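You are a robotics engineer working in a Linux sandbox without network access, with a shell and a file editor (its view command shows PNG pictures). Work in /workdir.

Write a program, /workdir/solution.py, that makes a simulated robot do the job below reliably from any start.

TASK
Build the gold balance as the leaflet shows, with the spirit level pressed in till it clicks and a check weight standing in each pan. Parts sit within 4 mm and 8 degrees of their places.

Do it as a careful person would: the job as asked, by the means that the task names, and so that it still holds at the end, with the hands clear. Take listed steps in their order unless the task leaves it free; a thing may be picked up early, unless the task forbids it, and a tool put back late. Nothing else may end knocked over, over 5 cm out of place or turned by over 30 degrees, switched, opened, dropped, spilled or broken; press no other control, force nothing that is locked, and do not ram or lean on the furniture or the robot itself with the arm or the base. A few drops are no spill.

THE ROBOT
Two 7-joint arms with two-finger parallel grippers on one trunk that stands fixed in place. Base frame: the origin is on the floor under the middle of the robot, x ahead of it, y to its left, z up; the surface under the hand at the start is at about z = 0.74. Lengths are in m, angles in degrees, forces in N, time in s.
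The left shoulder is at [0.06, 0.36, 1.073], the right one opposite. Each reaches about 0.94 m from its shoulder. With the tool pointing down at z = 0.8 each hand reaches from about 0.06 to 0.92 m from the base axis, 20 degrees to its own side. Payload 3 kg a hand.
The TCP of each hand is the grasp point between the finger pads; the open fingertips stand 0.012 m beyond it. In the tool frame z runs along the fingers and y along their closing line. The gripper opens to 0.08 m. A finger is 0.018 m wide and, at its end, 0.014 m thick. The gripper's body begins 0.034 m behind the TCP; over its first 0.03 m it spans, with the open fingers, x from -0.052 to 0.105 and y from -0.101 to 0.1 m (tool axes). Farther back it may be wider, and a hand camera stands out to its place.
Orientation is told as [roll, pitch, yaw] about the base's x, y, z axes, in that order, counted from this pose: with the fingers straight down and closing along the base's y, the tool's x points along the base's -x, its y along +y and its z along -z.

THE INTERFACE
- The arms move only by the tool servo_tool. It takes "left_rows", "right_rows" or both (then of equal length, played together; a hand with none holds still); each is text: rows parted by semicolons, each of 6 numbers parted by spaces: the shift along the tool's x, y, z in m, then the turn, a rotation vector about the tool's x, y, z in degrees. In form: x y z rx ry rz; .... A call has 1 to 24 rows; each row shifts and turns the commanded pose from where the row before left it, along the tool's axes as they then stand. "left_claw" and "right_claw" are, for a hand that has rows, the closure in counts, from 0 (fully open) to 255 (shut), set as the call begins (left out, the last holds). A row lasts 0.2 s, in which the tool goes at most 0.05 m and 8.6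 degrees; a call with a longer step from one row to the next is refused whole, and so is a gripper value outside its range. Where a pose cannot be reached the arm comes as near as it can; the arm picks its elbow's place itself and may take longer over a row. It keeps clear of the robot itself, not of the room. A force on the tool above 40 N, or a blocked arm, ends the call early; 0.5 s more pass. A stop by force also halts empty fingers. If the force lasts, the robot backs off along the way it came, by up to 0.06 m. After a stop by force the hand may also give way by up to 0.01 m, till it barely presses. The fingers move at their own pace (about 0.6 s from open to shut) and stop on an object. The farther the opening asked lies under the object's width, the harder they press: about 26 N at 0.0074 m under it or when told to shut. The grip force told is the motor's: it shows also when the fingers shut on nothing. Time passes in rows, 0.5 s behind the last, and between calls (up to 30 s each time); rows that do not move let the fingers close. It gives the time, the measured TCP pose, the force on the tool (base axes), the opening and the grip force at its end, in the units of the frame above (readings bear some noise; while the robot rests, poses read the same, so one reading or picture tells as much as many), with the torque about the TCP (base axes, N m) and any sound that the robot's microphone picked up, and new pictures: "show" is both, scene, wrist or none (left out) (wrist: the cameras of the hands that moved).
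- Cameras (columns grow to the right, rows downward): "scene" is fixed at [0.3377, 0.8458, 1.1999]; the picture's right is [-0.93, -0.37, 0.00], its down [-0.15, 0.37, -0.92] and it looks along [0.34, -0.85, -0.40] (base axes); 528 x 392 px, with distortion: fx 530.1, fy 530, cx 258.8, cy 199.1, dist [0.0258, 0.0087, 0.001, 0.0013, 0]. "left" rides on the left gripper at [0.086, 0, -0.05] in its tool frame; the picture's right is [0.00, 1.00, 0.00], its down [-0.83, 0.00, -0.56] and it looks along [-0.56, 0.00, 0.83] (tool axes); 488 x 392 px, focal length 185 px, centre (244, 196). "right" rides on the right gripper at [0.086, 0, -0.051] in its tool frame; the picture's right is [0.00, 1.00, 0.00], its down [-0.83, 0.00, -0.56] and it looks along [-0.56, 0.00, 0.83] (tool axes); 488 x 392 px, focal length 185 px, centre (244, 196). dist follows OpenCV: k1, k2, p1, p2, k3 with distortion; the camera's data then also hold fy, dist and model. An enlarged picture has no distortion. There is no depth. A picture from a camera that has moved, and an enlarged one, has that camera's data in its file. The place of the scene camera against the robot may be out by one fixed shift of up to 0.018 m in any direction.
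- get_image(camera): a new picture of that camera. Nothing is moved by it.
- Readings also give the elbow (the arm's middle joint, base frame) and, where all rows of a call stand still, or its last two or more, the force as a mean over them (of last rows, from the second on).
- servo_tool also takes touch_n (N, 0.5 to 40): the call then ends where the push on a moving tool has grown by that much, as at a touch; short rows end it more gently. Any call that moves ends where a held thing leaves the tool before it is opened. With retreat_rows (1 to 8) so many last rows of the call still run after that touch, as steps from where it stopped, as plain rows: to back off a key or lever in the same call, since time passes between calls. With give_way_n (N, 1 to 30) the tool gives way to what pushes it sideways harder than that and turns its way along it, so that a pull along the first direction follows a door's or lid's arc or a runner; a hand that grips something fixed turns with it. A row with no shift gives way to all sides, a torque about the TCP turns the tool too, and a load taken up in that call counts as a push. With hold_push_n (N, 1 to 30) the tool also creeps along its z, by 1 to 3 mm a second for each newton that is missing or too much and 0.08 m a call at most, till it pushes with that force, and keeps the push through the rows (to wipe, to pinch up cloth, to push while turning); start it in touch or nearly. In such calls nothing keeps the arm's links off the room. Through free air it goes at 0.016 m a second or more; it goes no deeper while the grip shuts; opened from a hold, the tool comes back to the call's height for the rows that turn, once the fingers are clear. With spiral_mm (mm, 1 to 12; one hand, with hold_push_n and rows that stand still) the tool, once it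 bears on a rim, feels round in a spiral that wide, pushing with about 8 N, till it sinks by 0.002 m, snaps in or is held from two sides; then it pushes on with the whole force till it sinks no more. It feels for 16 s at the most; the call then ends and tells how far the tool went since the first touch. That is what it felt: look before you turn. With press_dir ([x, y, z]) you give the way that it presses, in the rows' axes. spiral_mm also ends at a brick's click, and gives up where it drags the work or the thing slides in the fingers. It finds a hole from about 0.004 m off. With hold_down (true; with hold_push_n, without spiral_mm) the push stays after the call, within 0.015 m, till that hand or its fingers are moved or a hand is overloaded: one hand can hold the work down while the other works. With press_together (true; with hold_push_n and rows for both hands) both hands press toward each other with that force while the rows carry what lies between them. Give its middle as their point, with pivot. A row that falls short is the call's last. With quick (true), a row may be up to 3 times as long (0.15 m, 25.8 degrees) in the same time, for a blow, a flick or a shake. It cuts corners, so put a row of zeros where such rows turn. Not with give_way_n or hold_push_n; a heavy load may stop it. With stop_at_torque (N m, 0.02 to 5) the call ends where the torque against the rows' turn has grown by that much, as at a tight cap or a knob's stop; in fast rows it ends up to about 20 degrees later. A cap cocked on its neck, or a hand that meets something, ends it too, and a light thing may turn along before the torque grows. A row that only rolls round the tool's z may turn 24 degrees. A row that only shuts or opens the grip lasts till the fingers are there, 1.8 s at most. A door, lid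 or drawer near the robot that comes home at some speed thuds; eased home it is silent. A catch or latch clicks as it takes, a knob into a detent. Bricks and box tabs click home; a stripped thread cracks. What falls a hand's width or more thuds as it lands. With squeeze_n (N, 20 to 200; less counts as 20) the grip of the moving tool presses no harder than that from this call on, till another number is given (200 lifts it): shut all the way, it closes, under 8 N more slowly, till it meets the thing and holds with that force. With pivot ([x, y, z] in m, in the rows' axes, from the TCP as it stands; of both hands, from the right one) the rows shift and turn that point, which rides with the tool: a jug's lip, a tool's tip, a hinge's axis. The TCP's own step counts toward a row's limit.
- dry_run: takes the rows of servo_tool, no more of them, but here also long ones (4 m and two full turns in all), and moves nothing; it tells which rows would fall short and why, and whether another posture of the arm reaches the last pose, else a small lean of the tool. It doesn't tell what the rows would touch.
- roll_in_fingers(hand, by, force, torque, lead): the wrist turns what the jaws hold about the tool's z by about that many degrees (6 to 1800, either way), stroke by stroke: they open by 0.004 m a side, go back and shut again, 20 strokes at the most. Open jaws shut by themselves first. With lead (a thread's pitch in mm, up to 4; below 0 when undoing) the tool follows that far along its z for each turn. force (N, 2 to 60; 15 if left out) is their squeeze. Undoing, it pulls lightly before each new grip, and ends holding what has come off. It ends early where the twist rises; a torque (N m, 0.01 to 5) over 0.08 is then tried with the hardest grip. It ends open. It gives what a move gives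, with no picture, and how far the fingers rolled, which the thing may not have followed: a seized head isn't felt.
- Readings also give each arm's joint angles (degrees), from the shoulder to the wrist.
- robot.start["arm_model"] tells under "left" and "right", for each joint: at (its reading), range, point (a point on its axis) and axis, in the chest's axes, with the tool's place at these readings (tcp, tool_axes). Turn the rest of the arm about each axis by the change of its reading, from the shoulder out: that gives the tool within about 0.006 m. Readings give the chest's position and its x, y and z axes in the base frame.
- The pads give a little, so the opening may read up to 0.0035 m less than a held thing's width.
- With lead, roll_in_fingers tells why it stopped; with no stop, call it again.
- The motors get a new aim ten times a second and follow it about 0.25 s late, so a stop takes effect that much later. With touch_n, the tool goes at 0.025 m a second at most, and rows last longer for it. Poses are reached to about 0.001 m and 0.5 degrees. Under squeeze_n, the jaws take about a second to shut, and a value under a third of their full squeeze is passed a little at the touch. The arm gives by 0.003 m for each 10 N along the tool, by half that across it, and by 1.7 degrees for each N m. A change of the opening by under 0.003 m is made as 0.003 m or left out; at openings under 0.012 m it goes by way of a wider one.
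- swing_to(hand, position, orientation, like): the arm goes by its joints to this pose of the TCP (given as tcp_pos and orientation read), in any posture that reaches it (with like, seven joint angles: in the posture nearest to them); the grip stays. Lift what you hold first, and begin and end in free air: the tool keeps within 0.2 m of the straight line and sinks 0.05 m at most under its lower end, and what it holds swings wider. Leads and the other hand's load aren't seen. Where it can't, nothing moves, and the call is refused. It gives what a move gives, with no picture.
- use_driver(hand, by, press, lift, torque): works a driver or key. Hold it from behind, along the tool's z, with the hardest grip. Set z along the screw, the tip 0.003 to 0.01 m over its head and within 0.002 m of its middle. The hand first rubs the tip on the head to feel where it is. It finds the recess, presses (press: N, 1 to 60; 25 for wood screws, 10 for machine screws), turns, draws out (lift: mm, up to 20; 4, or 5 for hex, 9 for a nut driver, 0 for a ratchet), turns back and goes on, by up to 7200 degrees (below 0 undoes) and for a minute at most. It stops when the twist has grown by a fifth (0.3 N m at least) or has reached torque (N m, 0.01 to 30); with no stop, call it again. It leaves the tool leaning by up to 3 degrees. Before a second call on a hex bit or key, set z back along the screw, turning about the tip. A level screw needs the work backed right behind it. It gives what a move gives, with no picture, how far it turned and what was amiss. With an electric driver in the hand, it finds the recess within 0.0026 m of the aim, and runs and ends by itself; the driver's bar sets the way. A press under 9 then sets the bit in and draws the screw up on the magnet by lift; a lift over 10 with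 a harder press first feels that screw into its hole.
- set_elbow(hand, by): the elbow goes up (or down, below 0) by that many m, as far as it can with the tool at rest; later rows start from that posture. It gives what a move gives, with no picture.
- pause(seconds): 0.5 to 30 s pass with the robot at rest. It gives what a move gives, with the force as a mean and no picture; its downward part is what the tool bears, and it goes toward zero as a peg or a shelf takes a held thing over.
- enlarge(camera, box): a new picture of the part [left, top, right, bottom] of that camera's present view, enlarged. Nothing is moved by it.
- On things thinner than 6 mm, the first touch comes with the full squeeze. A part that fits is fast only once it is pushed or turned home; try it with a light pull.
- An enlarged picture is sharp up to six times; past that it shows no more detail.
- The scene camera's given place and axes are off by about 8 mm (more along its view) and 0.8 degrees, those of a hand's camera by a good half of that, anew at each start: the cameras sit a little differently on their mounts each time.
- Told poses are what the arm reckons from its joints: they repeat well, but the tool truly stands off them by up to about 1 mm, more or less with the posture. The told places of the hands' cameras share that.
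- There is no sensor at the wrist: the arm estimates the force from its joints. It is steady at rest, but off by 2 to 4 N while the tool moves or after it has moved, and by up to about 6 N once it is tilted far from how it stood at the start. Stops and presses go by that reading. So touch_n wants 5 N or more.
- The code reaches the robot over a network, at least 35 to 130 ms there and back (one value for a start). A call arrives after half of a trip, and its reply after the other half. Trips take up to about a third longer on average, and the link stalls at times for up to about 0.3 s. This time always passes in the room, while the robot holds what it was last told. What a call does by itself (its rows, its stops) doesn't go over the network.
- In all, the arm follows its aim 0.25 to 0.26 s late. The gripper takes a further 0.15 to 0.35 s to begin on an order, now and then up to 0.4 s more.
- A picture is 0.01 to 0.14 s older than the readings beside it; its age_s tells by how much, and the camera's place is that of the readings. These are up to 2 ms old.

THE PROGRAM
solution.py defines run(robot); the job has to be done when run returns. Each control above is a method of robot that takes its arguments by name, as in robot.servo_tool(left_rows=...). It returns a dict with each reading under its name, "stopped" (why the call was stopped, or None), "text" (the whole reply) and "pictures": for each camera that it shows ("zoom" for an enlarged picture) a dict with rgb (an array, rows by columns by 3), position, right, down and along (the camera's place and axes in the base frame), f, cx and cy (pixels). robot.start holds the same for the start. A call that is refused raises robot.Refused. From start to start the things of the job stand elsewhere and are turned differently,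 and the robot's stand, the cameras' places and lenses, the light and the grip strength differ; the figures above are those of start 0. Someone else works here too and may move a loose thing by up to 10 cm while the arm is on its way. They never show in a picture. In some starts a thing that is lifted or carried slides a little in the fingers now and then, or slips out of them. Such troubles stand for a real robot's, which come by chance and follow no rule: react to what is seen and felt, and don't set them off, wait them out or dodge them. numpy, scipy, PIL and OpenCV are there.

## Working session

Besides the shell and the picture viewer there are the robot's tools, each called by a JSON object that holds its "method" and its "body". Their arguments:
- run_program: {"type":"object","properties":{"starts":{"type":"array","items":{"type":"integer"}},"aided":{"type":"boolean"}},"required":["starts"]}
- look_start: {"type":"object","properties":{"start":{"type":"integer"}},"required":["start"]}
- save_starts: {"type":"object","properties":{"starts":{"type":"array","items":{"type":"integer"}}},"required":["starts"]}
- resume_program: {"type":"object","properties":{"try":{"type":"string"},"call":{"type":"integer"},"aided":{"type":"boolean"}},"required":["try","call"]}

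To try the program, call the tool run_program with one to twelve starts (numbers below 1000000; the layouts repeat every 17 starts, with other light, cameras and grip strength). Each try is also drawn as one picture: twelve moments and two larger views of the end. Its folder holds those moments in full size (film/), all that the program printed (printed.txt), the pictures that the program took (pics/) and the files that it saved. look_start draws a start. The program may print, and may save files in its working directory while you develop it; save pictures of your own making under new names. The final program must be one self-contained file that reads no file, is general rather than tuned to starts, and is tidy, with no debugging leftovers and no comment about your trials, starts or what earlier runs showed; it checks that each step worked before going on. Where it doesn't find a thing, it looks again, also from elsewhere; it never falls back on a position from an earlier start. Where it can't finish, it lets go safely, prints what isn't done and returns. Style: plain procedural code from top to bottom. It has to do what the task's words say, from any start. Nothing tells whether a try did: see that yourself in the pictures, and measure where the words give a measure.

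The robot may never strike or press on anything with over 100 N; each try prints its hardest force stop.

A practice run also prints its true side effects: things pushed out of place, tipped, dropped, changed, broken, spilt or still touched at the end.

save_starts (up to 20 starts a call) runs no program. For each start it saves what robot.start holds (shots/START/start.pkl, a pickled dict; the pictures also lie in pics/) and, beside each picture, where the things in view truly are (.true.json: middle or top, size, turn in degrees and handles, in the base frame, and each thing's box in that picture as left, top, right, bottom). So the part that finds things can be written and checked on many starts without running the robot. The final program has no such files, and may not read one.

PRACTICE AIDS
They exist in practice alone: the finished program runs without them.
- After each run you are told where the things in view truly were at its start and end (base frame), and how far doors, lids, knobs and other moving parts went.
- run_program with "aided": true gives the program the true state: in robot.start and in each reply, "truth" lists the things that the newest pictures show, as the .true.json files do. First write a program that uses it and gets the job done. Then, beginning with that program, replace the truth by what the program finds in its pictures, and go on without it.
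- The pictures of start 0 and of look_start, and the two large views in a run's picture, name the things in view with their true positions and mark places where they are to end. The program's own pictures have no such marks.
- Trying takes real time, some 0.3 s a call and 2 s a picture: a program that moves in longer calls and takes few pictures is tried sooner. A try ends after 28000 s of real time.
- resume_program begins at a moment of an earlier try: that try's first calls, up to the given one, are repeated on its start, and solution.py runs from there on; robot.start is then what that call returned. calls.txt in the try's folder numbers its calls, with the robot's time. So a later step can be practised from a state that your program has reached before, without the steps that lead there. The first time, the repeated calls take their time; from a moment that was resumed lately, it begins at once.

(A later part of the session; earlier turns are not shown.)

```bash
cd /workdir; cut -c1-200 runs/011_start1/log.txt | head -120
```

```text
calib left 0.77 0.00 0.70 <[-0.88 1.99 2.72] [-0.19 -0.70 0.19]> <[777.6 11.7 773.0] [-0.00 0.00 0.04]> 11
calib right 0.77 0.00 0.67 <[2.43 -3.6 -0.32] [-0.51 -0.09 0.01]> <[777.2 12.2 772.9] [0.00 0.00 0.06]> 10
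found@38 pan43(682,-370,t30) pan38(715,-263,t1) bea20(570,75,t7) poi57(702,272,t0) pil30(870,84,t2) pos36(673,372,t2) pos28(608,418,t90) pla31(702,202,t0) lev25(864,401,t105) col47(744,340,t2) col43(8
located@38 right pan pan 0.69 [682.6 -369.9 755.7] err[-0.37 0.06 -0.32] tilt 28/28
located@41 right pan pan 0.73 [716.7 -263.0 760.3] err[-0.27 0.03 -0.67] tilt 0/0
located@44 right weight weight 0.47 [732.7 -186.0 763.5] err[-0.32 -0.02 -0.55] tilt 2/0
located@47 right carrier carrier 0.55 [872.2 -150.8 752.5] err[-0.79 0.22 -0.53] tilt 63/63
located@50 left weight weight 0.51 [684.6 14.1 763.6] err[-0.42 0.12 -0.44] tilt 1/0
located@53 left beam beam 0.52 [569.9 75.3 758.9] err[-0.07 0.28 -0.07] tilt 5/7
located@56 left pillar pillar 0.70 [870.2 85.1 791.1] err[-0.84 0.08 -0.94] tilt 0/0
located@59 left carrier weight 0.45 [945.9 159.8 799.5] err[260.9 145.8 35.5] tilt 65/0
located@62 left plate plate 0.86 [701.1 202.2 786.8] err[-0.89 0.18 -0.16] tilt 2/2
located@65 left collar collar 0.79 [851.4 230.2 754.0] err[-0.59 0.19 -0.00] tilt 1/0
located@68 left pointer pointer 0.76 [702.4 272.4 777.1] err[-0.56 0.37 0.07] tilt 0/0
located@71 left collar collar 0.73 [744.3 340.1 754.0] err[-0.75 0.09 0.01] tilt 2/0
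located@74 left post post 0.79 [673.4 372.2 782.4] err[-0.60 0.20 -0.58] tilt 0/0
located@77 left level level 0.73 [865.7 402.2 747.8] err[-0.30 0.18 -0.22] tilt 90/90
located@80 left post post 0.69 [608.0 417.9 748.6] err[-1.02 -0.06 -0.44] tilt 90/90
found@107 car16(818,-278,t76)
located@107 right carrier carrier 0.58 [819.8 -277.3 756.2] err[-0.19 -0.34 0.20] tilt 80/80
STEP spirit level 498.7
plan level left STOP [608 22 757] t90 4.7 w15 grip [-16 1 7] lean10 tw-7 -> lean10 tw77 
pregrasp@110 level 0.70 [-0.07 -0.14 0.01]
grasped 13.6 14.6 [1.02 0.39 -0.02]
inhand@111 0.75 [0.22 -0.06 -0.04 0.00] slid 0.77 [0.96 -0.09 -0.67 0.00] prior err[-0.33 0.22 -0.10] tilt 90/91 fit err[-0.45 0.02 -0.10] tilt 90/91
  call {'touch_n': 6} | row 3 (left hand): touch
lowered [0.05 -1.12 -0.38] [-0.50 -0.20 0.70]
located@112 left level level 0.82 [602.3 26.2 756.8] err[-0.70 0.16 -0.21] tilt 91/90
plan level left STOP [602 -63 749] t0 12.3 w16 grip [-9 0 16] lean36 tw-14 -> lean55 tw173 
pregrasp@115 level 0.78 [0.34 0.15 -0.03]
grasped 14.3 16.0 [-0.31 0.05 0.42]
  call {} | left hand out of reach, approached as far as the arm can: row 6 (row 6: joint 6, 7 at its end (1 is at the shoulder); short by 0.003 m and 6.0 degrees)
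inhand@116 0.83 [-0.15 0.31 -0.11 0.15] slid 0.88 [-4.9 0.41 2.89 -3.1] prior err[0.04 -0.61 0.13] tilt 11/11 fit err[-0.31 -0.65 0.03] tilt 11/11
  call {'touch_n': 8} | left hand out of reach, approached as far as the arm can: row 1 (row 1: joint 6, 7 at its end (1 is at the shoulder); short by 0.023 m and 2.0 degrees)
  call {'touch_n': 6} | left hand out of reach, approached as far as the arm can: row 1 (row 1: joint 6, 7 at its end (1 is at the shoulder); short by 0.022 m and 2.0 degrees)
lowered [3.8 4.4 116.8] [3.8 -3.8 -1.10]
  call {'left_claw': 172} | heard: thud
located@117 left level level -0.04 [605.0 -58.1 871.9] err[-8.0 -161.1 114.9] tilt 13/90
found@144 lev16(612,102,t96)
located@144 left level level 0.82 [612.3 102.8 756.5] err[-0.71 -0.24 -0.51] tilt 91/90
plan weight left STOP [602 -18 749] t0 0.08 w18 grip [0 0 15] lean1 tw-2 -> lean0 tw-10 
pregrasp@147 weight 0.67 [0.80 0.06 -0.01]
grasped 17.1 18.0 [-0.22 -0.88 -0.49]
inhand@148 0.58 [-0.19 -0.11 -0.24 0.29] slid 0.58 [-1.11 -0.15 0.02 -0.32] prior err[0.50 -0.64 -0.43] tilt 0/1 fit err[0.56 -0.86 -0.19] tilt 0/1
  call {'touch_n': 6} | row 3 (left hand): touch
lowered [-0.13 0.02 -0.47] [1.70 -2.10 -1.20]
located@149 left weight weight 0.49 [601.9 -17.6 763.5] err[-0.10 0.36 -0.55] tilt 1/0
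plan pillar left STOP [617 -63 749] t0 2.73 w18 grip [-2 0 55] lean20 tw-4 -> lean20 tw37 
pregrasp@152 pillar 0.81 [0.72 -0.41 -0.06]
grasped 17.8 18.0 [0.01 -0.07 -0.33]
inhand@153 0.85 [0.19 -0.05 -0.17 -0.12] slid 0.85 [0.51 -0.05 -0.75 -0.23] prior err[0.12 0.46 -1.20] tilt 0/0 fit err[-0.11 0.41 -1.11] tilt 0/0
  call {'touch_n': 6} | row 3 (left hand): touch
lowered [0.48 -0.85 0.19] [0.90 -1.40 -2.70]
located@154 left pillar pillar 0.65 [623.0 -64.1 791.4] err[-1.03 -0.11 -0.61] tilt 0/0
plan pillar left STOP [647 -78 749] t0 0.61 w18 grip [1 0 53] lean0 tw37 -> lean0 tw37 
pregrasp@157 pillar 0.78 [0.59 0.04 -0.03]
grasped 17.8 18.0 [-0.45 -0.19 -0.04]
inhand@158 0.85 [0.20 -0.05 0.08 -0.48] slid 0.85 [0.29 -0.05 0.05 -0.62] prior err[-0.43 -0.16 -0.63] tilt 0/0 fit err[-0.63 -0.21 -0.70] tilt 1/0
  call {'touch_n': 6} | row 3 (left hand): touch
lowered [0.98 -0.55 0.36] [0.60 -0.90 -3.9]
located@159 left pillar pillar 0.66 [653.6 -78.9 790.8] err[-0.45 0.13 -1.20] tilt 0/0
plan pillar left STOP [617 -63 749] t0 0.61 w18 grip [1 0 53] lean0 tw37 -> lean0 tw37 
pregrasp@162 pillar 0.79 [0.41 0.01 -0.08]
grasped 17.8 18.0 [0.06 -0.30 -0.51]
inhand@163 0.82 [-0.18 -0.21 -0.30 -0.50] slid 0.83 [0.09 -0.22 -0.82 -0.46] prior err[-0.65 0.70 -1.27] tilt 0/0 fit err[-0.47 0.49 -0.97] tilt 1/0
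  call {'touch_n': 6} | row 3 (left hand): touch
lowered [0.56 -0.60 -0.10] [0.20 -0.90 -4.1]
located@164 left pillar pillar 0.67 [623.2 -63.8 790.8] err[-0.83 0.18 -1.17] tilt 0/0
plan pillar left STOP [647 -78 749] t0 0.61 w18 grip [1 0 53] lean0 tw37 -> lean0 tw37 
pregrasp@167 pillar 0.78 [0.58 -0.06 -0.02]
grasped 17.8 18.0 [0.12 0.11 -0.31]
inhand@168 0.85 [-0.02 -0.08 -0.09 -0.48] slid 0.85 [0.11 -0.09 -0.24 -0.58] prior err[-0.38 0.44 -0.86] tilt 0/0 fit err[-0.37 0.36 -0.77] tilt 1/0
  call {'touch_n': 6} | row 3 (left hand): touch
lowered [0.04 -0.25 0.10] [0.10 -1.10 -3.5]
located@169 left pillar pillar 0.65 [652.9 -78.2 791.3] err[-0.06 -0.19 -0.71] tilt 0/0
plan pillar left STOP [617 -63 749] t0 0.61 w18 grip [1 0 53] lean0 tw37 -> lean0 tw37 
pregrasp@172 pillar 0.78 [0.25 -0.25 -0.13]
grasped 17.8 18.0 [-0.38 -0.69 -0.35]
inhand@173 0.82 [-0.04 0.01 -0.12 -0.47] slid 0.82 [0.10 0.01 -0.31 -0.56] prior err[-0.40 -0.07 -0.82] tilt 0/0 fit err[-0.35 -0.06 -0.70] tilt 1/0
  call {'touch_n': 6} | row 3 (left hand): touch
lowered [0.37 -0.85 0.47] [1.00 0.60 -1.70]
located@174 left pillar pillar 0.62 [623.2 -64.1 791.4] err[-0.77 -0.15 -0.62] tilt 0/0
plan pillar left STOP [647 -78 749] t0 0.61 w18 grip [1 0 53] lean0 tw37 -> lean0 tw37 
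pregrasp@177 pillar 0.77 [0.36 0.18 -0.10]
grasped 17.8 18.0 [-0.42 -0.16 0.13]
inhand@178 0.85 [-0.06 -0.04 -0.24 -0.40] slid 0.86 [0.17 -0.05 -0.52 -0.55] prior err[-0.39 -0.06 -1.02] tilt 0/1 fit err[-0.33 -0.10 -0.78] tilt 0/1
  call {'touch_n': 6} | row 3 (left hand): touch
lowered [0.53 -0.41 0.41] [-0.40 -3.7 -2.40]
located@179 left pillar pillar 0.66 [653.1 -78.7 791.1] err[-0.90 0.33 -0.85] tilt 0/0
plan pillar left STOP [617 -63 749] t0 0.61 w18 grip [1 0 53] lean0 tw36 -> lean0 tw37 
pregrasp@182 pillar 0.78 [0.44 0.08 -0.10]
grasped 17.8 18.0 [0.51 0.09 -0.14]
inhand@183 0.82 [-0.09 -0.10 -0.29 -0.54] slid 0.82 [0.18 -0.10 -0.75 -0.55] prior err[-0.08 0.04 -1.73] tilt 0/0 fit err[0.01 -0.06 -1.44] tilt 1/0
  call {'touch_n': 6} | row 3 (left hand): touch
lowered [0.21 -0.20 0.02] [3.3 -0.60 -4.3]
located@184 left pillar pillar 0.66 [623.0 -63.6 791.1] err[-0.04 -0.61 -0.93] tilt 0/0
plan pillar left STOP [647 -78 749] t0 0.61 w18 grip [1 0 53] lean0 tw37 -> lean0 tw37 
pregrasp@187 pillar 0.77 [0.57 -0.09 -0.03]
grasped 17.8 18.0 [0.24 -0.41 0.47]
inhand@188 0.85 [0.10 -0.28 -0.13 -0.40] slid 0.85 [0.32 -0.29 -0.35 -0.58] prior err[-0.03 0.00 -1.45] tilt 0/0 fit err[-0.13 -0.28 -1.32] tilt 0/0
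  call {'touch_n': 6} | row 3 (left hand): touch
lowered [0.01 0.70 0.37] [1.20 -2.60 -3.9]
located@189 left pillar pillar 0.65 [652.8 -77.2 791.3] err[-0.19 -0.25 -0.67] tilt 0/0
plan pillar left STOP [617 -63 749] t0 0.61 w18 grip [1 0 53] lean0 tw37 -> lean0 tw37 
pregrasp@192 pillar 0.78 [0.32 -0.01 -0.13]
grasped 17.8 18.0 [-0.23 0.00 0.21]
inhand@193 0.82 [-0.41 -0.19 -0.29 -0.59] slid 0.82 [-0.30 -0.20 -0.48 -0.64] prior err[-1.17 -0.04 -0.88] tilt 0/0 fit err[-0.76 -0.24 -0.60] tilt 1/0
  call {'touch_n': 6} | row 3 (left hand): touch
lowered [0.65 -0.39 0.56] [1.10 0.80 -1.70]
located@194 left pillar pillar 0.64 [622.7 -63.7 790.8] err[-0.29 0.26 -1.18] tilt 0/0
plan pillar left STOP [647 -78 749] t0 0.61 w18 grip [1 0 53] lean0 tw37 -> lean0 tw37 
pregrasp@197 pillar 0.78 [0.80 0.13 -0.03]
grasped 17.8 18.0 [-0.73 -0.42 -0.00]
inhand@198 0.85 [0.09 -0.16 -0.27 -0.50] slid 0.85 [0.45 -0.16 -0.70 -0.72] prior err[-0.07 -0.07 -1.41] tilt 0/0 fit err[-0.16 -0.23 -1.13] tilt 0/0
  call {'touch_n': 6} | row 3 (left hand): touch
lowered [0.49 0.37 0.15] [-0.40 -1.60 -1.30]
located@199 left pillar pillar 0.66 [652.8 -77.7 791.1] err[-0.21 0.34 -0.86] tilt 0/0
plan pillar left STOP [617 -63 749] t0 0.61 w18 grip [1 0 53] lean0 tw36 -> lean0 tw37 
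pregrasp@202 pillar 0.78 [0.41 0.31 -0.13]
grasped 17.8 18.0 [-0.47 -0.20 0.40]
```

```bash
cd /workdir; for s in 0 2 5 10 12; do echo "== $s: $(ls runs/011_start$s/pics | wc -l) pics"; cat runs/011_start$s/printed.txt | tail -3; ls -la --time-style=full-iso runs/011_start$s runs/011_start$s/pics | sed -n '2,8p;$p'; done; for s in 1 3 6 7 14 15 16; do tail -1 runs/011_start$s/log.txt; echo; done; free -g; df -h . | tail -1; du -sh runs
```

```text
== 0: 82 pics
total 108
drwxr-xr-x  4 agent agent  4096 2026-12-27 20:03:53.290412793 +0000 .
drwxr-xr-x 38 agent agent  4096 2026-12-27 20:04:48.026410335 +0000 ..
drwxr-xr-x  2 agent agent  4096 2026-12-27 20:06:01.434407038 +0000 .link
drwxr-xr-x  2 agent agent  4096 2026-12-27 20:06:01.428432386 +0000 pics
-rw-r--r--  1 agent agent     0 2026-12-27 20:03:53.251169861 +0000 printed.txt
-rw-r--r--  1 agent agent 91279 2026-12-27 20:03:52.546369229 +0000 solution.py
-rw-r--r-- 1 agent agent 293242 1970-01-01 00:00:00.000000000 +0000 083_zoom.png
== 2: 82 pics
total 108
drwxr-xr-x  4 agent agent  4096 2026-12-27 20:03:54.574412735 +0000 .
drwxr-xr-x 38 agent agent  4096 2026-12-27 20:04:48.026410335 +0000 ..
drwxr-xr-x  2 agent agent  4096 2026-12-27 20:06:08.938406701 +0000 .link
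drwxr-xr-x  2 agent agent  4096 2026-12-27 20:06:08.926707973 +0000 pics
-rw-r--r--  1 agent agent     0 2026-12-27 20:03:54.542927815 +0000 printed.txt
-rw-r--r--  1 agent agent 91279 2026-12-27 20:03:53.826412769 +0000 solution.py
-rw-r--r-- 1 agent agent 224184 1970-01-01 00:00:00.000000000 +0000 083_zoom.png
== 5: 82 pics
total 108
drwxr-xr-x  4 agent agent  4096 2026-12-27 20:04:16.258411761 +0000 .
drwxr-xr-x 38 agent agent  4096 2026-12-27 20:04:48.026410335 +0000 ..
drwxr-xr-x  2 agent agent  4096 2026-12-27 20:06:23.238406059 +0000 .link
drwxr-xr-x  2 agent agent  4096 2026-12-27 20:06:23.223592227 +0000 pics
-rw-r--r--  1 agent agent     0 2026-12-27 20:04:16.217360036 +0000 printed.txt
-rw-r--r--  1 agent agent 91279 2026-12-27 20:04:15.527323183 +0000 solution.py
-rw-r--r-- 1 agent agent 253788 1970-01-01 00:00:00.000000000 +0000 083_zoom.png
== 10: 82 pics
total 108
drwxr-xr-x  4 agent agent  4096 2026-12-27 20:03:54.926412719 +0000 .
drwxr-xr-x 38 agent agent  4096 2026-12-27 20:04:48.026410335 +0000 ..
drwxr-xr-x  2 agent agent  4096 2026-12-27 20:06:07.746406755 +0000 .link
drwxr-xr-x  2 agent agent  4096 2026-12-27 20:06:07.735120900 +0000 pics
-rw-r--r--  1 agent agent     0 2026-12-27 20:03:54.874412722 +0000 printed.txt
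-rw-r--r--  1 agent agent 91279 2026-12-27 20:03:54.199024660 +0000 solution.py
-rw-r--r-- 1 agent agent 234738 1970-01-01 00:00:00.000000000 +0000 083_zoom.png
== 12: 82 pics
total 108
drwxr-xr-x  4 agent agent  4096 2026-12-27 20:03:54.746412728 +0000 .
drwxr-xr-x 38 agent agent  4096 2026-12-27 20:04:48.026410335 +0000 ..
drwxr-xr-x  2 agent agent  4096 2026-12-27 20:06:04.702406891 +0000 .link
drwxr-xr-x  2 agent agent  4096 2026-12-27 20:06:04.701150406 +0000 pics
-rw-r--r--  1 agent agent     0 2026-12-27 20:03:54.724483035 +0000 printed.txt
-rw-r--r--  1 agent agent 91279 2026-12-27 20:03:54.035921913 +0000 solution.py
-rw-r--r-- 1 agent agent 240348 1970-01-01 00:00:00.000000000 +0000 082_zoom.png
END 1644.3 real 3403.7 cpu 755.7
END 2161.8 real 4827.4 cpu 439.3
END 1813.0 real 3478.2 cpu 355.5
END 2083.3 real 3895.4 cpu 604.9
END 15452.0 real 19630.7 cpu 2875.2
END 1221.3 real 2486.2 cpu 242.3
END 1083.9 real 2425.8 cpu 249.2
               total        used        free      shared  buff/cache   available
Mem:               3           0           3           0           0           3
Swap:              0           0           0
/dev/vda        252G  4.6G   77G   6% /
3.2G	runs
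```

```bash
cd /workdir; dmesg 2>/dev/null | grep -i -E "oom|killed" | tail -5; for s in 3 6; do echo "=== $s"; sed -n '/^STEP/,$p' runs/011_start$s/log.txt | grep -v "row [0-9]* (\(left\|right\) hand): touch" | grep -E "STEP|plan|PLAN|SPIRAL|DROPPED|BOARD|found@|call|END" | cut -c1-170 | awk '{ if (NR<=75) print }'; done
```

```text
=== 3
STEP spirit level 373.2
plan level left final 0.97 w16 grip [0 0 17] lean0 tw-0 -> lean0 tw-11 
STEP pillar 476.9
plan pillar left final 3.9 w36 grip [6 2 67] lean25 tw22 -> lean25 tw-58 
  call {'hold_push_n': 9, 'spiral_mm': 4} | the left tool went since the first touch: [-0.0015, 0.0004, 0.0005] / row 2 (left hand): it sank and bears again, or is held f
SPIRAL [-1.70 0.01 -0.81] [1.30 2.50 0.20]
STEP left post 526.9
plan post left final 0.18 w18 grip [0 0 36] lean0 tw6 -> lean0 tw-19 
STEP right post 568.4
plan post left final 6.6 w18 grip [-7 0 34] lean50 tw86 -> lean40 tw61 
STEP index plate 670.9
plan plate left final 1.07 w3 grip [0 -1 58] lean2 tw-68 -> lean0 tw-58 
STEP beam 711.2
plan beam right final 4.8 w11 grip [0 46 10] lean30 tw-5 -> lean30 tw66 
STEP left collar 763.8
plan collar right STOP [534 -8 749] t0 1.63 w15 grip [0 0 15] lean1 tw4 -> lean0 tw8 
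plan collar right final 3.0 w15 grip [0 0 16] lean4 tw-1 -> lean5 tw59 
STEP right collar 865.1
NO PLAN collar <[725.9 268.3 748.3] [-1.57 1.98 76.8]>
plan collar left STOP [534 52 749] t0 2.16 w15 grip [0 0 16] lean2 tw8 -> lean0 tw11 
plan collar left STOP [579 -38 749] t0 1.67 w15 grip [0 0 15] lean0 tw-6 -> lean0 tw15 
plan collar left STOP [534 -38 749] t0 1.65 w15 grip [0 0 15] lean0 tw13 -> lean0 tw-5 
plan collar left STOP [504 -53 749] t0 1.63 w15 grip [0 0 15] lean1 tw-10 -> lean0 tw-2 
plan collar left STOP [534 -38 749] t0 1.66 w15 grip [0 0 15] lean2 tw-13 -> lean0 tw-5 
plan collar left STOP [504 -53 749] t0 1.73 w15 grip [0 0 15] lean2 tw-40 -> lean0 tw-2 
plan collar left STOP [534 -38 749] t0 1.68 w15 grip [0 0 15] lean2 tw-19 -> lean0 tw-5 
plan collar left STOP [504 -53 749] t0 1.62 w15 grip [0 0 15] lean1 tw9 -> lean0 tw-2 
plan collar left STOP [534 -38 749] t0 1.64 w15 grip [0 0 15] lean1 tw-8 -> lean0 tw-5 
plan collar left STOP [504 -53 749] t0 1.59 w15 grip [0 0 15] lean1 tw-0 -> lean0 tw-2 
plan collar left STOP [534 -38 749] t0 1.63 w15 grip [0 0 15] lean1 tw7 -> lean0 tw-5 
plan collar left STOP [504 -53 749] t0 1.65 w15 grip [0 0 15] lean1 tw-14 -> lean0 tw-2 
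  call {} | row 5 (left hand): the held thing left the tool
DROPPED 0.00
found@234 col32(523,-46,t1)
plan collar right final 2.39 w15 grip [0 0 15] lean1 tw-3 -> lean0 tw21 
STEP pointer 1895.9
plan pointer right final 6.6 w12 grip [1 1 25] lean30 tw-8 -> lean30 tw-27 
STEP left carrier 1934.4
plan carrier right final 1.64 w18 grip [0 0 45] lean0 tw-22 -> lean0 tw34 short3
STEP right carrier 1973.5
plan carrier right final 1.54 w18 grip [0 0 45] lean0 tw10 -> lean0 tw25 short3
STEP left pan 2008.0
plan pan right final 0.66 w58 grip [0 0 22] lean1 tw-7 -> lean0 tw-11 
STEP right pan 2043.2
plan pan right final 1.19 w58 grip [0 0 21] lean14 tw-64 -> lean10 tw2 
STEP left weight 2083.8
plan weight right final 1.29 w18 grip [0 0 26] lean0 tw10 -> lean0 tw-11 
STEP right weight 2119.9
plan weight right final 1.23 w18 grip [0 0 26] lean1 tw6 -> lean0 tw2 
END 2161.8 real 4827.4 cpu 439.3
=== 6
STEP spirit level 468.0
plan level left STOP [538 82 756] t90 2.81 w16 grip [-7 0 7] lean6 tw3 -> lean0 tw165 
plan level left STOP [503 72 748] t0 12.5 w16 grip [-10 0 16] lean37 tw-15 -> lean55 tw168 
plan level left final 1.00 w16 grip [0 0 17] lean1 tw-10 -> lean0 tw8 
  call {'hold_push_n': 9, 'spiral_mm': 4} | the left tool went since the first touch: [-0.0011, 0.0002, -0.0023] / row 2 (left hand): it sank and bears again, or is held 
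SPIRAL [-1.27 0.02 0.63] [-1.40 -2.20 3.5]
STEP pillar 676.3
plan pillar left final 0.89 w18 grip [1 0 53] lean0 tw133 -> lean0 tw29 
  call {} | row 4 (left hand): the held thing left the tool
DROPPED 0.00
found@131 pil23(677,174,t1)
plan pillar left final 0.89 w18 grip [1 0 53] lean0 tw132 -> lean0 tw29 
STEP left post 841.0
plan post left final 0.21 w18 grip [0 0 36] lean0 tw11 -> lean0 tw-23 
STEP right post 883.2
plan post left final 0.16 w18 grip [0 0 36] lean0 tw4 -> lean0 tw-10 
STEP index plate 924.8
plan plate left final 1.09 w3 grip [0 -1 58] lean0 tw-70 -> lean0 tw-61 
STEP beam 967.4
plan beam left final 2.70 w11 grip [0 -65 19] lean5 tw86 -> lean5 tw-56 
STEP left collar 1010.9
plan collar left final 1.97 w15 grip [0 0 14] lean1 tw2 -> lean0 tw-19 
STEP right collar 1049.9
plan collar left final 2.39 w15 grip [0 0 14] lean1 tw65 -> lean0 tw55 
STEP pointer 1087.5
plan pointer left final 4.9 w12 grip [0 -1 24] lean15 tw10 -> lean15 tw29 
STEP left carrier 1134.3
plan carrier right STOP [533 22 751] t80 8.6 w18 grip [-4 -2 50] lean54 tw-65 -> lean25 tw55 
plan carrier right STOP [518 17 751] t80 7.1 w10 grip [-17 -1 39] lean12 tw144 -> lean11 tw-42 
plan carrier right final 7.1 w18 grip [-6 0 45] lean44 tw48 -> lean35 tw-37 short6
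STEP right carrier 1296.2
plan carrier right STOP [518 -43 751] t80 6.7 w10 grip [-17 -1 39] lean12 tw-28 -> lean11 tw-37 
plan carrier right final 7.5 w18 grip [-7 0 45] lean35 tw52 -> lean45 tw-2 short6
STEP left pan 1391.8
plan pan right final 0.75 w58 grip [0 0 21] lean5 tw6 -> lean5 tw8 
STEP right pan 1434.9
plan pan right final 0.61 w58 grip [0 0 22] lean0 tw-6 -> lean0 tw-2 
STEP left weight 1472.1
plan weight left final 1.27 w18 grip [0 0 26] lean1 tw21 -> lean0 tw-0 
STEP right weight 1517.9
plan weight right STOP [533 -63 748] t0 8.2 w18 grip [-8 0 23] lean50 tw155 -> lean40 tw-55 
  call {} | row 15 (right hand): the held thing left the tool
DROPPED 0.00
found@239 wei16(444,-74,t32)
plan weight right STOP [544 -29 757] t90 1.23 w18 grip [-5 0 15] lean0 tw-81 -> lean0 tw99 
plan weight right STOP [518 -33 748] t0 7.9 w18 grip [-7 0 24] lean51 tw98 -> lean40 tw10 
plan weight right final 1.22 w18 grip [0 0 26] lean1 tw-4 -> lean0 tw-2 
END 1813.0 real 3478.2 cpu 355.5
```

```bash
cd /workdir; sed -n '/^STEP left collar/,/^STEP pointer/p' runs/011_start3/log.txt | grep -v "row [0-9]* (\(left\|right\) hand): touch" | cut -c1-170 | awk 'NR<=34 || NR>=84'
```

```text
STEP left collar 763.8
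plan collar right STOP [534 -8 749] t0 1.63 w15 grip [0 0 15] lean1 tw4 -> lean0 tw8 
pregrasp@141 collar 0.77 [-0.94 -2.14 -0.17]
grasped 13.9 15.0 [0.40 0.31 0.09]
inhand@142 0.82 [0.01 -0.19 -0.20 -0.28] slid 0.83 [0.55 -0.18 -0.59 -0.06] prior err[-0.98 -1.23 -1.14] tilt 0/1 fit err[-0.85 -1.38 -0.95] tilt 0/1
lowered [-0.39 0.55 -0.93] [-1.40 0.00 0.20]
located@143 right collar collar 0.86 [534.7 -7.1 752.3] err[0.75 -1.12 -1.67] tilt 2/0
plan collar right final 3.0 w15 grip [0 0 16] lean4 tw-1 -> lean5 tw59 
pregrasp@146 collar 0.78 [-0.10 0.30 0.02]
grasped 13.1 15.0 [-0.10 -0.16 0.13]
inhand@147 0.77 [0.67 -0.00 0.08 -0.16] slid 0.63 [6.8 -0.14 -5.2 -4.0] prior err[0.14 0.37 -1.54] tilt 0/1 fit err[0.14 -0.30 -1.56] tilt 0/1
parent beam 0.73 [-0.33 -0.13 0.00]
lowered [0.04 0.42 -0.50] [-0.70 0.20 0.70]
located@148 right collar collar 0.62 [678.8 6.9 843.8] err[0.83 -1.08 -2.22] tilt 0/1
off seat left collar [0.17 0.02 -0.58] 0.46
STEP right collar 865.1
NO PLAN collar <[725.9 268.3 748.3] [-1.57 1.98 76.8]>
located@151 left collar collar 0.84 [725.1 268.5 752.5] err[0.09 0.47 -1.49] tilt 2/0
plan collar left STOP [534 52 749] t0 2.16 w15 grip [0 0 16] lean2 tw8 -> lean0 tw11 
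pregrasp@154 collar 0.73 [0.12 0.24 -0.01]
grasped 14.1 15.0 [0.14 -0.02 0.64]
inhand@155 0.81 [0.17 0.53 0.25 0.08] slid 0.81 [-0.31 0.53 0.59 -0.52] prior err[0.49 -0.16 -1.60] tilt 0/2 fit err[0.53 0.39 -1.86] tilt 0/2
lowered [-0.13 0.10 -1.63] [1.90 1.40 2.70]
located@156 left collar collar 0.83 [533.8 52.0 752.8] err[-0.19 0.02 -1.25] tilt 0/0
plan collar left STOP [579 -38 749] t0 1.67 w15 grip [0 0 15] lean0 tw-6 -> lean0 tw15 
pregrasp@159 collar 0.76 [-0.16 0.24 -0.07]
grasped 13.1 15.0 [0.89 -0.17 0.47]
inhand@160 0.87 [-0.23 0.24 -0.16 -0.03] slid 0.87 [-0.32 0.23 -0.10 -0.18] prior err[-0.82 0.77 -1.41] tilt 0/0 fit err[-0.52 0.90 -1.26] tilt 0/0
lowered [-0.11 -0.56 -1.55] [-0.60 0.50 2.00]
located@161 left collar collar 0.91 [579.8 -38.2 752.7] err[-0.24 0.80 -1.28] tilt 0/0
plan collar left STOP [534 -38 749] t0 1.65 w15 grip [0 0 15] lean0 tw13 -> lean0 tw-5 
pregrasp@164 collar 0.79 [-0.30 0.16 -0.08]
grasped 13.1 15.0 [-0.02 0.03 -0.12]
inhand@165 0.84 [-0.08 0.46 0.09 0.10] slid 0.84 [-0.61 0.46 0.43 -0.33] prior err[-1.06 0.22 -1.16] tilt 0/0 fit err[-0.67 0.49 -1.24] tilt 0/0
located@206 left collar collar 0.86 [535.1 -38.8 752.5] err[0.08 0.23 -1.48] tilt 1/0
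plan collar left STOP [504 -53 749] t0 1.65 w15 grip [0 0 15] lean1 tw-14 -> lean0 tw-2 
pregrasp@209 collar 0.75 [-0.03 0.34 -0.06]
grasped 13.9 15.0 [-0.43 0.27 -0.24]
  call {} | row 5 (left hand): the held thing left the tool
DROPPED 0.00
found@234 col32(523,-46,t1)
located@234 right collar collar 0.84 [522.3 -45.6 752.6] err[0.34 -0.65 -1.37] tilt 1/0
plan collar right final 2.39 w15 grip [0 0 15] lean1 tw-3 -> lean0 tw21 
pregrasp@237 collar 0.76 [-0.05 -0.07 0.03]
grasped 13.7 15.0 [0.35 0.31 -0.29]
inhand@238 0.82 [0.38 -0.29 -0.09 -0.70] slid 0.84 [1.29 -0.33 -0.72 -0.63] prior err[0.31 -0.54 -1.94] tilt 0/0 fit err[0.25 -1.01 -1.85] tilt 1/0
parent beam 0.79 [0.04 -0.03 0.01]
lowered [0.57 0.51 -1.13] [-1.10 -0.20 1.80]
located@239 right collar collar 0.64 [679.2 -84.2 844.2] err[0.23 -1.17 -1.82] tilt 0/0
off seat right collar [0.51 0.93 -0.51] 0.37
STEP pointer 1895.9
```

```bash
cd /workdir; for s in 7 16; do echo "=== $s"; sed -n '/^STEP/,$p' runs/011_start$s/log.txt | grep -v "row [0-9]* (\(left\|right\) hand): touch" | grep -E "STEP|plan|PLAN|SPIRAL|DROPPED|BOARD|found@|call|END" | cut -c1-150 | awk '{ if (NR<=60) print }'; done
```

```text
=== 7
STEP spirit level 476.2
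plan level right final 2.88 w16 grip [0 0 19] lean5 tw-13 -> lean5 tw-10 
STEP pillar 563.3
plan pillar right final 4.2 w18 grip [-1 0 73] lean20 tw-42 -> lean20 tw-31 
STEP left post 604.4
plan post left STOP [533 162 749] t0 0.08 w18 grip [0 0 36] lean0 tw6 -> lean0 tw0 
plan post left final 0.29 w18 grip [0 0 36] lean0 tw35 -> lean0 tw-22 
STEP right post 767.7
plan post left final 0.17 w18 grip [0 0 36] lean0 tw6 -> lean0 tw-10 
STEP index plate 811.5
plan plate left final 1.10 w3 grip [0 -1 58] lean0 tw-74 -> lean0 tw-61 
plan plate left final 1.08 w3 grip [0 -1 58] lean4 tw-64 -> lean0 tw-61 
plan plate left final 1.09 w3 grip [0 -1 58] lean4 tw-64 -> lean0 tw-61 
plan plate left STOP [603 202 751] t0 1.12 w3 grip [0 -1 58] lean0 tw-61 -> lean0 tw-74 
plan plate left final 1.10 w3 grip [0 -1 58] lean1 tw-71 -> lean0 tw-61 
STEP beam 991.7
plan beam left final 3.2 w11 grip [0 -65 14] lean19 tw-60 -> lean15 tw115 
STEP left collar 1039.2
plan collar left final 1.87 w15 grip [0 0 14] lean1 tw-14 -> lean0 tw4 
STEP right collar 1082.0
plan collar left STOP [522 61 757] t90 3.9 w10 grip [-16 0 5] lean0 tw-1 -> lean0 tw-12 
plan collar left STOP [499 -29 757] t90 0.78 w15 grip [-7 0 5] lean0 tw78 -> lean0 tw-3 
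plan collar left STOP [507 31 757] t90 0.92 w15 grip [-7 0 5] lean1 tw-4 -> lean0 tw82 
plan collar left STOP [499 -44 757] t90 0.79 w15 grip [-7 0 5] lean0 tw82 -> lean0 tw-2 
plan collar left STOP [507 31 757] t90 0.92 w15 grip [-7 0 5] lean0 tw-3 -> lean0 tw82 
plan collar left STOP [499 -44 757] t90 0.79 w15 grip [-7 0 5] lean0 tw83 -> lean0 tw-2 
plan collar left STOP [507 24 757] t90 0.55 w15 grip [-7 0 5] lean0 tw-3 -> lean0 tw-8 
plan collar left STOP [507 -51 757] t90 0.54 w15 grip [-7 0 5] lean1 tw-8 -> lean0 tw-2 
plan collar left STOP [507 31 757] t90 0.92 w15 grip [-7 0 5] lean1 tw-3 -> lean0 tw82 
plan collar left STOP [499 -44 757] t90 0.79 w15 grip [-7 0 5] lean0 tw82 -> lean0 tw-2 
plan collar left STOP [507 31 757] t90 0.93 w15 grip [-7 0 5] lean1 tw-3 -> lean0 tw82 
plan collar left STOP [499 -44 757] t90 0.79 w15 grip [-7 0 5] lean0 tw82 -> lean0 tw-2 
plan collar left STOP [507 31 757] t90 0.92 w15 grip [-7 0 5] lean0 tw-3 -> lean0 tw82 
plan collar left STOP [499 -44 757] t90 0.78 w15 grip [-7 0 5] lean0 tw82 -> lean0 tw-2 
plan collar left STOP [507 31 757] t90 0.92 w15 grip [-7 0 5] lean1 tw-3 -> lean0 tw82 
plan collar left STOP [499 -44 757] t90 0.78 w15 grip [-6 0 5] lean0 tw82 -> lean0 tw-2 
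END 2083.3 real 3895.4 cpu 604.9
=== 16
STEP spirit level 382.6
plan level left final 8.4 w16 grip [-1 1 20] lean30 tw32 -> lean30 tw91 
STEP pillar 478.1
plan pillar left final 0.60 w18 grip [-1 0 54] lean5 tw8 -> lean5 tw23 
STEP left post 518.7
plan post left final 0.21 w18 grip [0 0 36] lean0 tw1 -> lean0 tw-29 
STEP right post 558.0
plan post left final 1.76 w18 grip [1 0 62] lean15 tw-7 -> lean15 tw-16 
STEP index plate 596.2
plan plate left final 2.49 w3 grip [0 2 58] lean10 tw100 -> lean10 tw112 
STEP beam 634.7
plan beam left final 3.9 w11 grip [0 45 16] lean5 tw-56 -> lean5 tw109 
STEP left collar 676.6
plan collar left final 2.50 w15 grip [0 0 15] lean7 tw-57 -> lean5 tw-3 
STEP right collar 716.8
plan collar left final 3.2 w15 grip [0 0 15] lean12 tw-47 -> lean10 tw48 
STEP pointer 753.1
plan pointer left final 5.8 w12 grip [0 1 24] lean25 tw-7 -> lean25 tw23 
STEP left carrier 794.5
plan carrier right STOP [618 -52 752] t80 14.9 w10 grip [-19 2 39] lean23 tw-30 -> lean14 tw-33 
plan carrier right STOP [618 -52 752] t80 6.6 w10 grip [-17 1 39] lean11 tw-8 -> lean11 tw-32 
plan carrier right final 9.1 w18 grip [-7 0 45] lean30 tw57 -> lean50 tw-36 short6
STEP right carrier 925.0
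plan weight right STOP [633 138 749] t0 0.44 w18 grip [0 0 22] lean5 tw-47 -> lean5 tw4 
NO PLAN carrier <[879.3 -175.5 742.5] [-51.1 67.9 60.9]>
NO PLAN carrier <[879.5 -175.6 742.4] [-51.3 67.8 61.2]>
NO PLAN carrier <[879.3 -175.6 742.5] [-51.2 67.9 60.9]>
END 1083.9 real 2425.8 cpu 249.2
```

```bash
cd /workdir; sed -n '/^STEP index plate/,/^STEP beam/p' runs/011_start7/log.txt | grep -v "row [0-9]* (\(left\|right\) hand): touch" | cut -c1-170; echo ==14;  sed -n '/^STEP left carrier/,$p' runs/011_start14/log.txt | grep -v "row [0-9]* (\(left\|right\) hand): touch" | cut -c1-150 | head -40; grep -h calib runs/011_start*/log.txt | cut -c1-120
```

```text
STEP index plate 811.5
plan plate left final 1.10 w3 grip [0 -1 58] lean0 tw-74 -> lean0 tw-61 
pregrasp@116 plate 0.82 [0.73 0.06 -0.01]
grasped 2.70 2.80 [0.27 0.17 -0.15]
inhand@117 0.87 [-0.02 -0.48 -0.05 0.07] slid 0.88 [1.64 -0.54 -1.86 -0.61] prior err[0.88 0.27 -0.13] tilt 0/0 fit err[0.40 0.25 -0.08] tilt 0/0
parent pillar 0.76 [0.46 -0.30 0.01]
lowered [2.26 0.24 1.56] [-0.90 -1.10 1.90]
located@118 left plate plate 0.51 [698.2 10.5 855.2] err[3.2 -1.51 -0.78] tilt 4/3
off seat index plate [3.0 -1.72 1.07] 4.6
plan plate left final 1.08 w3 grip [0 -1 58] lean4 tw-64 -> lean0 tw-61 
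pregrasp@121 plate 0.40 [-0.75 0.07 -0.01]
located@122 left plate plate 0.66 [698.5 10.0 851.0] err[3.5 -2.04 -5.0] tilt 4/3
off seat index plate [3.4 -2.25 -3.2] 5.4
plan plate left final 1.09 w3 grip [0 -1 58] lean4 tw-64 -> lean0 tw-61 
pregrasp@125 plate 0.54 [0.22 -0.04 0.01]
grasped 2.70 2.80 [0.65 0.73 0.91]
inhand@126 0.79 [0.06 -0.43 -0.02 0.07] slid 0.87 [0.51 -0.41 -4.1 2.00] prior err[1.25 -1.25 -5.2] tilt 0/2 fit err[0.82 -1.18 -5.2] tilt 0/2
parent pillar 0.73 [0.61 -0.61 0.01]
lowered [0.33 0.12 -2.63] [0.30 -0.50 1.30]
located@127 left plate plate 0.82 [696.2 12.4 850.9] err[0.20 0.39 -5.1] tilt 0/0
off seat index plate [1.05 0.18 -3.2] 0.51
plan plate left STOP [603 202 751] t0 1.12 w3 grip [0 -1 58] lean0 tw-61 -> lean0 tw-74 
pregrasp@130 plate 0.85 [0.18 0.03 -0.00]
grasped 2.70 2.80 [0.12 -0.05 0.60]
inhand@131 0.78 [-0.05 -0.47 -0.06 -0.10] slid 0.86 [-0.03 -0.46 -5.2 -0.27] prior err[0.09 -0.28 -5.5] tilt 0/0 fit err[-0.38 -0.34 -5.4] tilt 0/0
lowered [0.14 -0.22 -4.3] [0.40 0.70 0.80]
located@132 left plate plate 0.65 [604.5 202.3 784.9] err[-0.54 0.30 -2.10] tilt 1/3
plan plate left final 1.10 w3 grip [0 -1 58] lean1 tw-71 -> lean0 tw-61 
pregrasp@135 plate 0.66 [-0.40 -0.14 0.00]
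grasped 2.70 2.80 [-0.28 0.46 0.25]
inhand@136 0.81 [0.04 -0.17 -0.05 0.36] slid 0.88 [1.29 -0.23 -3.6 -1.93] prior err[0.57 0.48 -2.12] tilt 0/1 fit err[0.40 0.52 -2.07] tilt 1/1
parent pillar 0.75 [0.78 -0.64 0.01]
lowered [0.37 0.27 -0.03] [0.00 1.10 2.50]
located@137 left plate plate 0.91 [696.3 11.9 855.6] err[0.31 -0.12 -0.42] tilt 0/0
off seat index plate [1.17 -0.33 1.43] 0.60
STEP beam 991.7
==14
STEP left carrier 14842.2
found@4390 car12(870,-268,t112) car12(871,-339,t95)
located@4390 right carrier weight 0.48 [888.9 -340.4 796.0] err[172.9 -70.4 32.0] tilt 93/0
located@4393 right carrier weight 0.39 [892.8 -250.3 794.9] err[176.8 19.7 30.9] tilt 70/0
found@4420 car12(443,-443,t81) car13(443,-129,t93)
located@4420 right carrier carrier 0.27 [418.9 -419.7 749.8] err[-400.1 -188.7 -3.2] tilt 90/63
located@4423 right carrier weight 0.17 [434.0 -134.0 752.4] err[-124.0 0.03 -11.6] tilt 112/0
found@4450 car12(872,-158,t124) car12(867,-287,t102)
located@4450 right carrier weight 0.46 [886.4 -300.5 782.7] err[170.4 -30.5 18.7] tilt 49/0
located@4453 right carrier carrier 0.30 [880.3 -159.4 750.2] err[65.3 21.6 -3.8] tilt 84/68
found@4480 car13(871,-278,t111) car13(877,-101,t76) wei25(716,-271,t1) wei27(559,-134,t2)
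located@4480 right carrier carrier 0.30 [875.9 -253.6 751.0] err[56.9 -22.6 -1.96] tilt 83/63
located@4483 right weight weight 0.59 [716.2 -270.4 764.3] err[0.20 -0.37 0.27] tilt 1/0
located@4486 right weight weight 0.49 [558.4 -134.7 764.1] err[0.40 -0.70 0.09] tilt 2/0
located@4489 right carrier weight 0.45 [896.6 -119.4 797.2] err[180.6 150.6 33.2] tilt 70/0
found@4516 car12(867,-333,t121) car12(874,-96,t66)
located@4516 right carrier weight 0.50 [882.8 -353.8 795.3] err[166.8 -83.8 31.3] tilt 105/0
located@4519 right carrier weight 0.33 [889.4 -69.3 772.4] err[173.4 200.7 8.4] tilt 56/0
found@4546 car17(444,-531,t84) car15(443,-262,t94)
located@4546 right carrier carrier 0.18 [444.8 -504.2 752.2] err[-374.2 -273.2 -0.80] tilt 90/63
located@4549 right carrier carrier 0.24 [415.8 -281.0 752.4] err[-403.2 -50.0 -0.62] tilt 69/63
END 15452.0 real 19630.7 cpu 2875.2
calib left 0.77 0.00 0.70 <[-0.88 1.99 2.72] [-0.19 -0.70 0.19]> <[777.6 11.7 773.0] [-0.00 0.00 0.04]> 11
calib right 0.77 0.00 0.67 <[2.43 -3.6 -0.32] [-0.51 -0.09 0.01]> <[777.2 12.2 772.9] [0.00 0.00 0.06]> 10
calib left 0.77 0.00 0.68 <[-3.2 0.94 -0.10] [0.05 0.14 0.40]> <[728.3 -88.2 773.4] [-0.01 0.00 -0.09]> 8
calib right 0.77 0.00 0.71 <[8.0 -0.37 9.9] [0.01 0.01 -0.25]> <[728.1 -89.1 772.5] [-0.00 0.00 -0.00]> 12
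calib left 0.77 0.00 0.75 <[-5.2 2.18 1.10] [0.17 0.04 0.38]> <[677.9 12.4 772.8] [-0.00 -0.00 0.16]> 9
calib right 0.77 0.00 0.71 <[0.28 -3.5 0.36] [-0.29 0.34 0.10]> <[678.2 12.6 772.7] [0.00 0.00 0.11]> 9
calib left 0.77 0.00 0.66 <[-5.2 0.53 1.04] [0.66 -0.04 -0.70]> <[778.4 62.7 772.8] [-0.00 0.00 0.17]> 12
calib right 0.77 0.00 0.75 <[-0.13 1.90 2.86] [-0.11 0.28 -0.08]> <[777.7 63.5 772.9] [0.00 0.00 0.18]> 10
calib left 0.77 0.00 0.65 <[2.60 -2.62 5.8] [0.10 0.25 0.08]> <[678.9 -37.7 773.1] [-0.01 0.00 0.11]> 8
calib right 0.77 0.00 0.74 <[-1.96 0.10 1.96] [0.18 0.39 -0.24]> <[679.1 -37.0 772.5] [0.00 -0.00 0.10]> 9
calib left 0.77 0.00 0.73 <[-3.7 1.07 -0.61] [-0.18 -0.21 -0.19]> <[677.7 11.8 772.4] [0.00 -0.00 -0.07]> 9
calib right 0.77 0.00 0.72 <[3.9 -1.05 -4.1] [-0.07 -0.48 0.69]> <[677.9 12.2 772.4] [0.00 0.00 -0.01]> 9
calib left 0.77 0.00 0.74 <[-2.39 -2.36 -10.9] [-0.04 0.27 0.01]> <[677.7 12.8 773.2] [-0.00 -0.00 0.03]> 9
calib right 0.77 0.00 0.75 <[2.79 0.18 -4.0] [-0.29 0.19 0.03]> <[678.6 11.8 773.0] [0.00 -0.00 0.03]> 9
```

View /workdir/runs/011_start15/film.png

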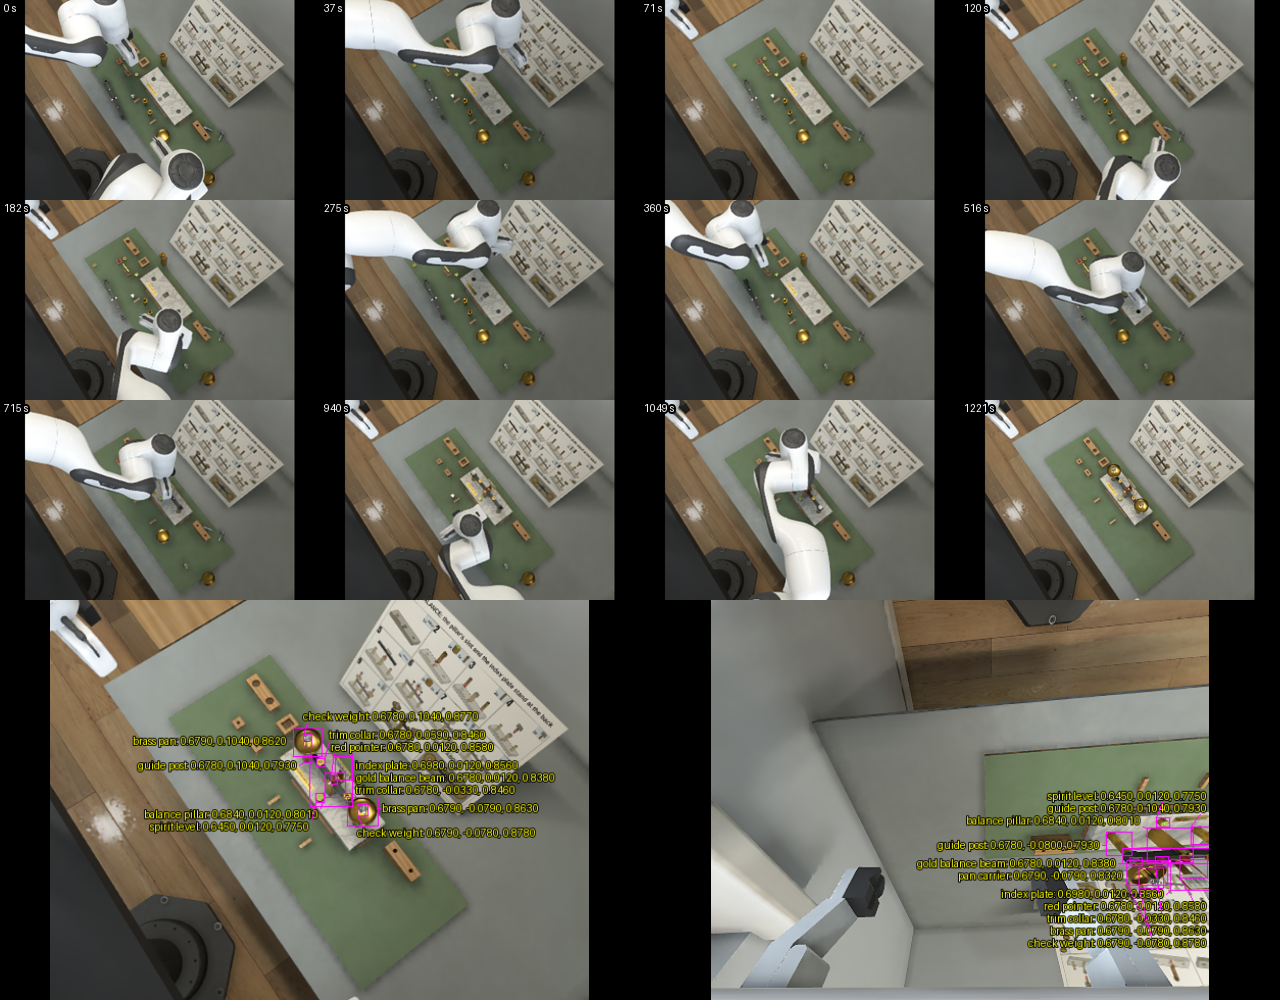

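```bash
cd /workdir; ls shots | head -40; ls shots/15 shots/15/pics; python - <<'E'
import cv2,glob,numpy as np
ims=[]
for s in range(17):
    f=glob.glob(f'shots/{s}/pics/*scene.png')
    if not f: print('no',s); continue
    im=cv2.resize(cv2.imread(f[0]),(320,238)); cv2.putText(im,str(s),(5,20),0,0.7,(0,255,255),2); ims.append(im)
while len(ims)%5: ims.append(ims[0]*0)
cv2.imwrite('/tmp/scenes.png',np.vstack([np.hstack(ims[i:i+5]) for i in range(0,len(ims),5)]))
E
```

```text
0
1
10
11
12
13
14
15
16
2
3
4
5
6
7
8
9
shots/15:
pics
start.pkl

shots/15/pics:
000_left.json
000_left.png
000_left.true.json
000_right.json
000_right.png
000_right.true.json
000_scene.json
000_scene.png
000_scene.true.json
```

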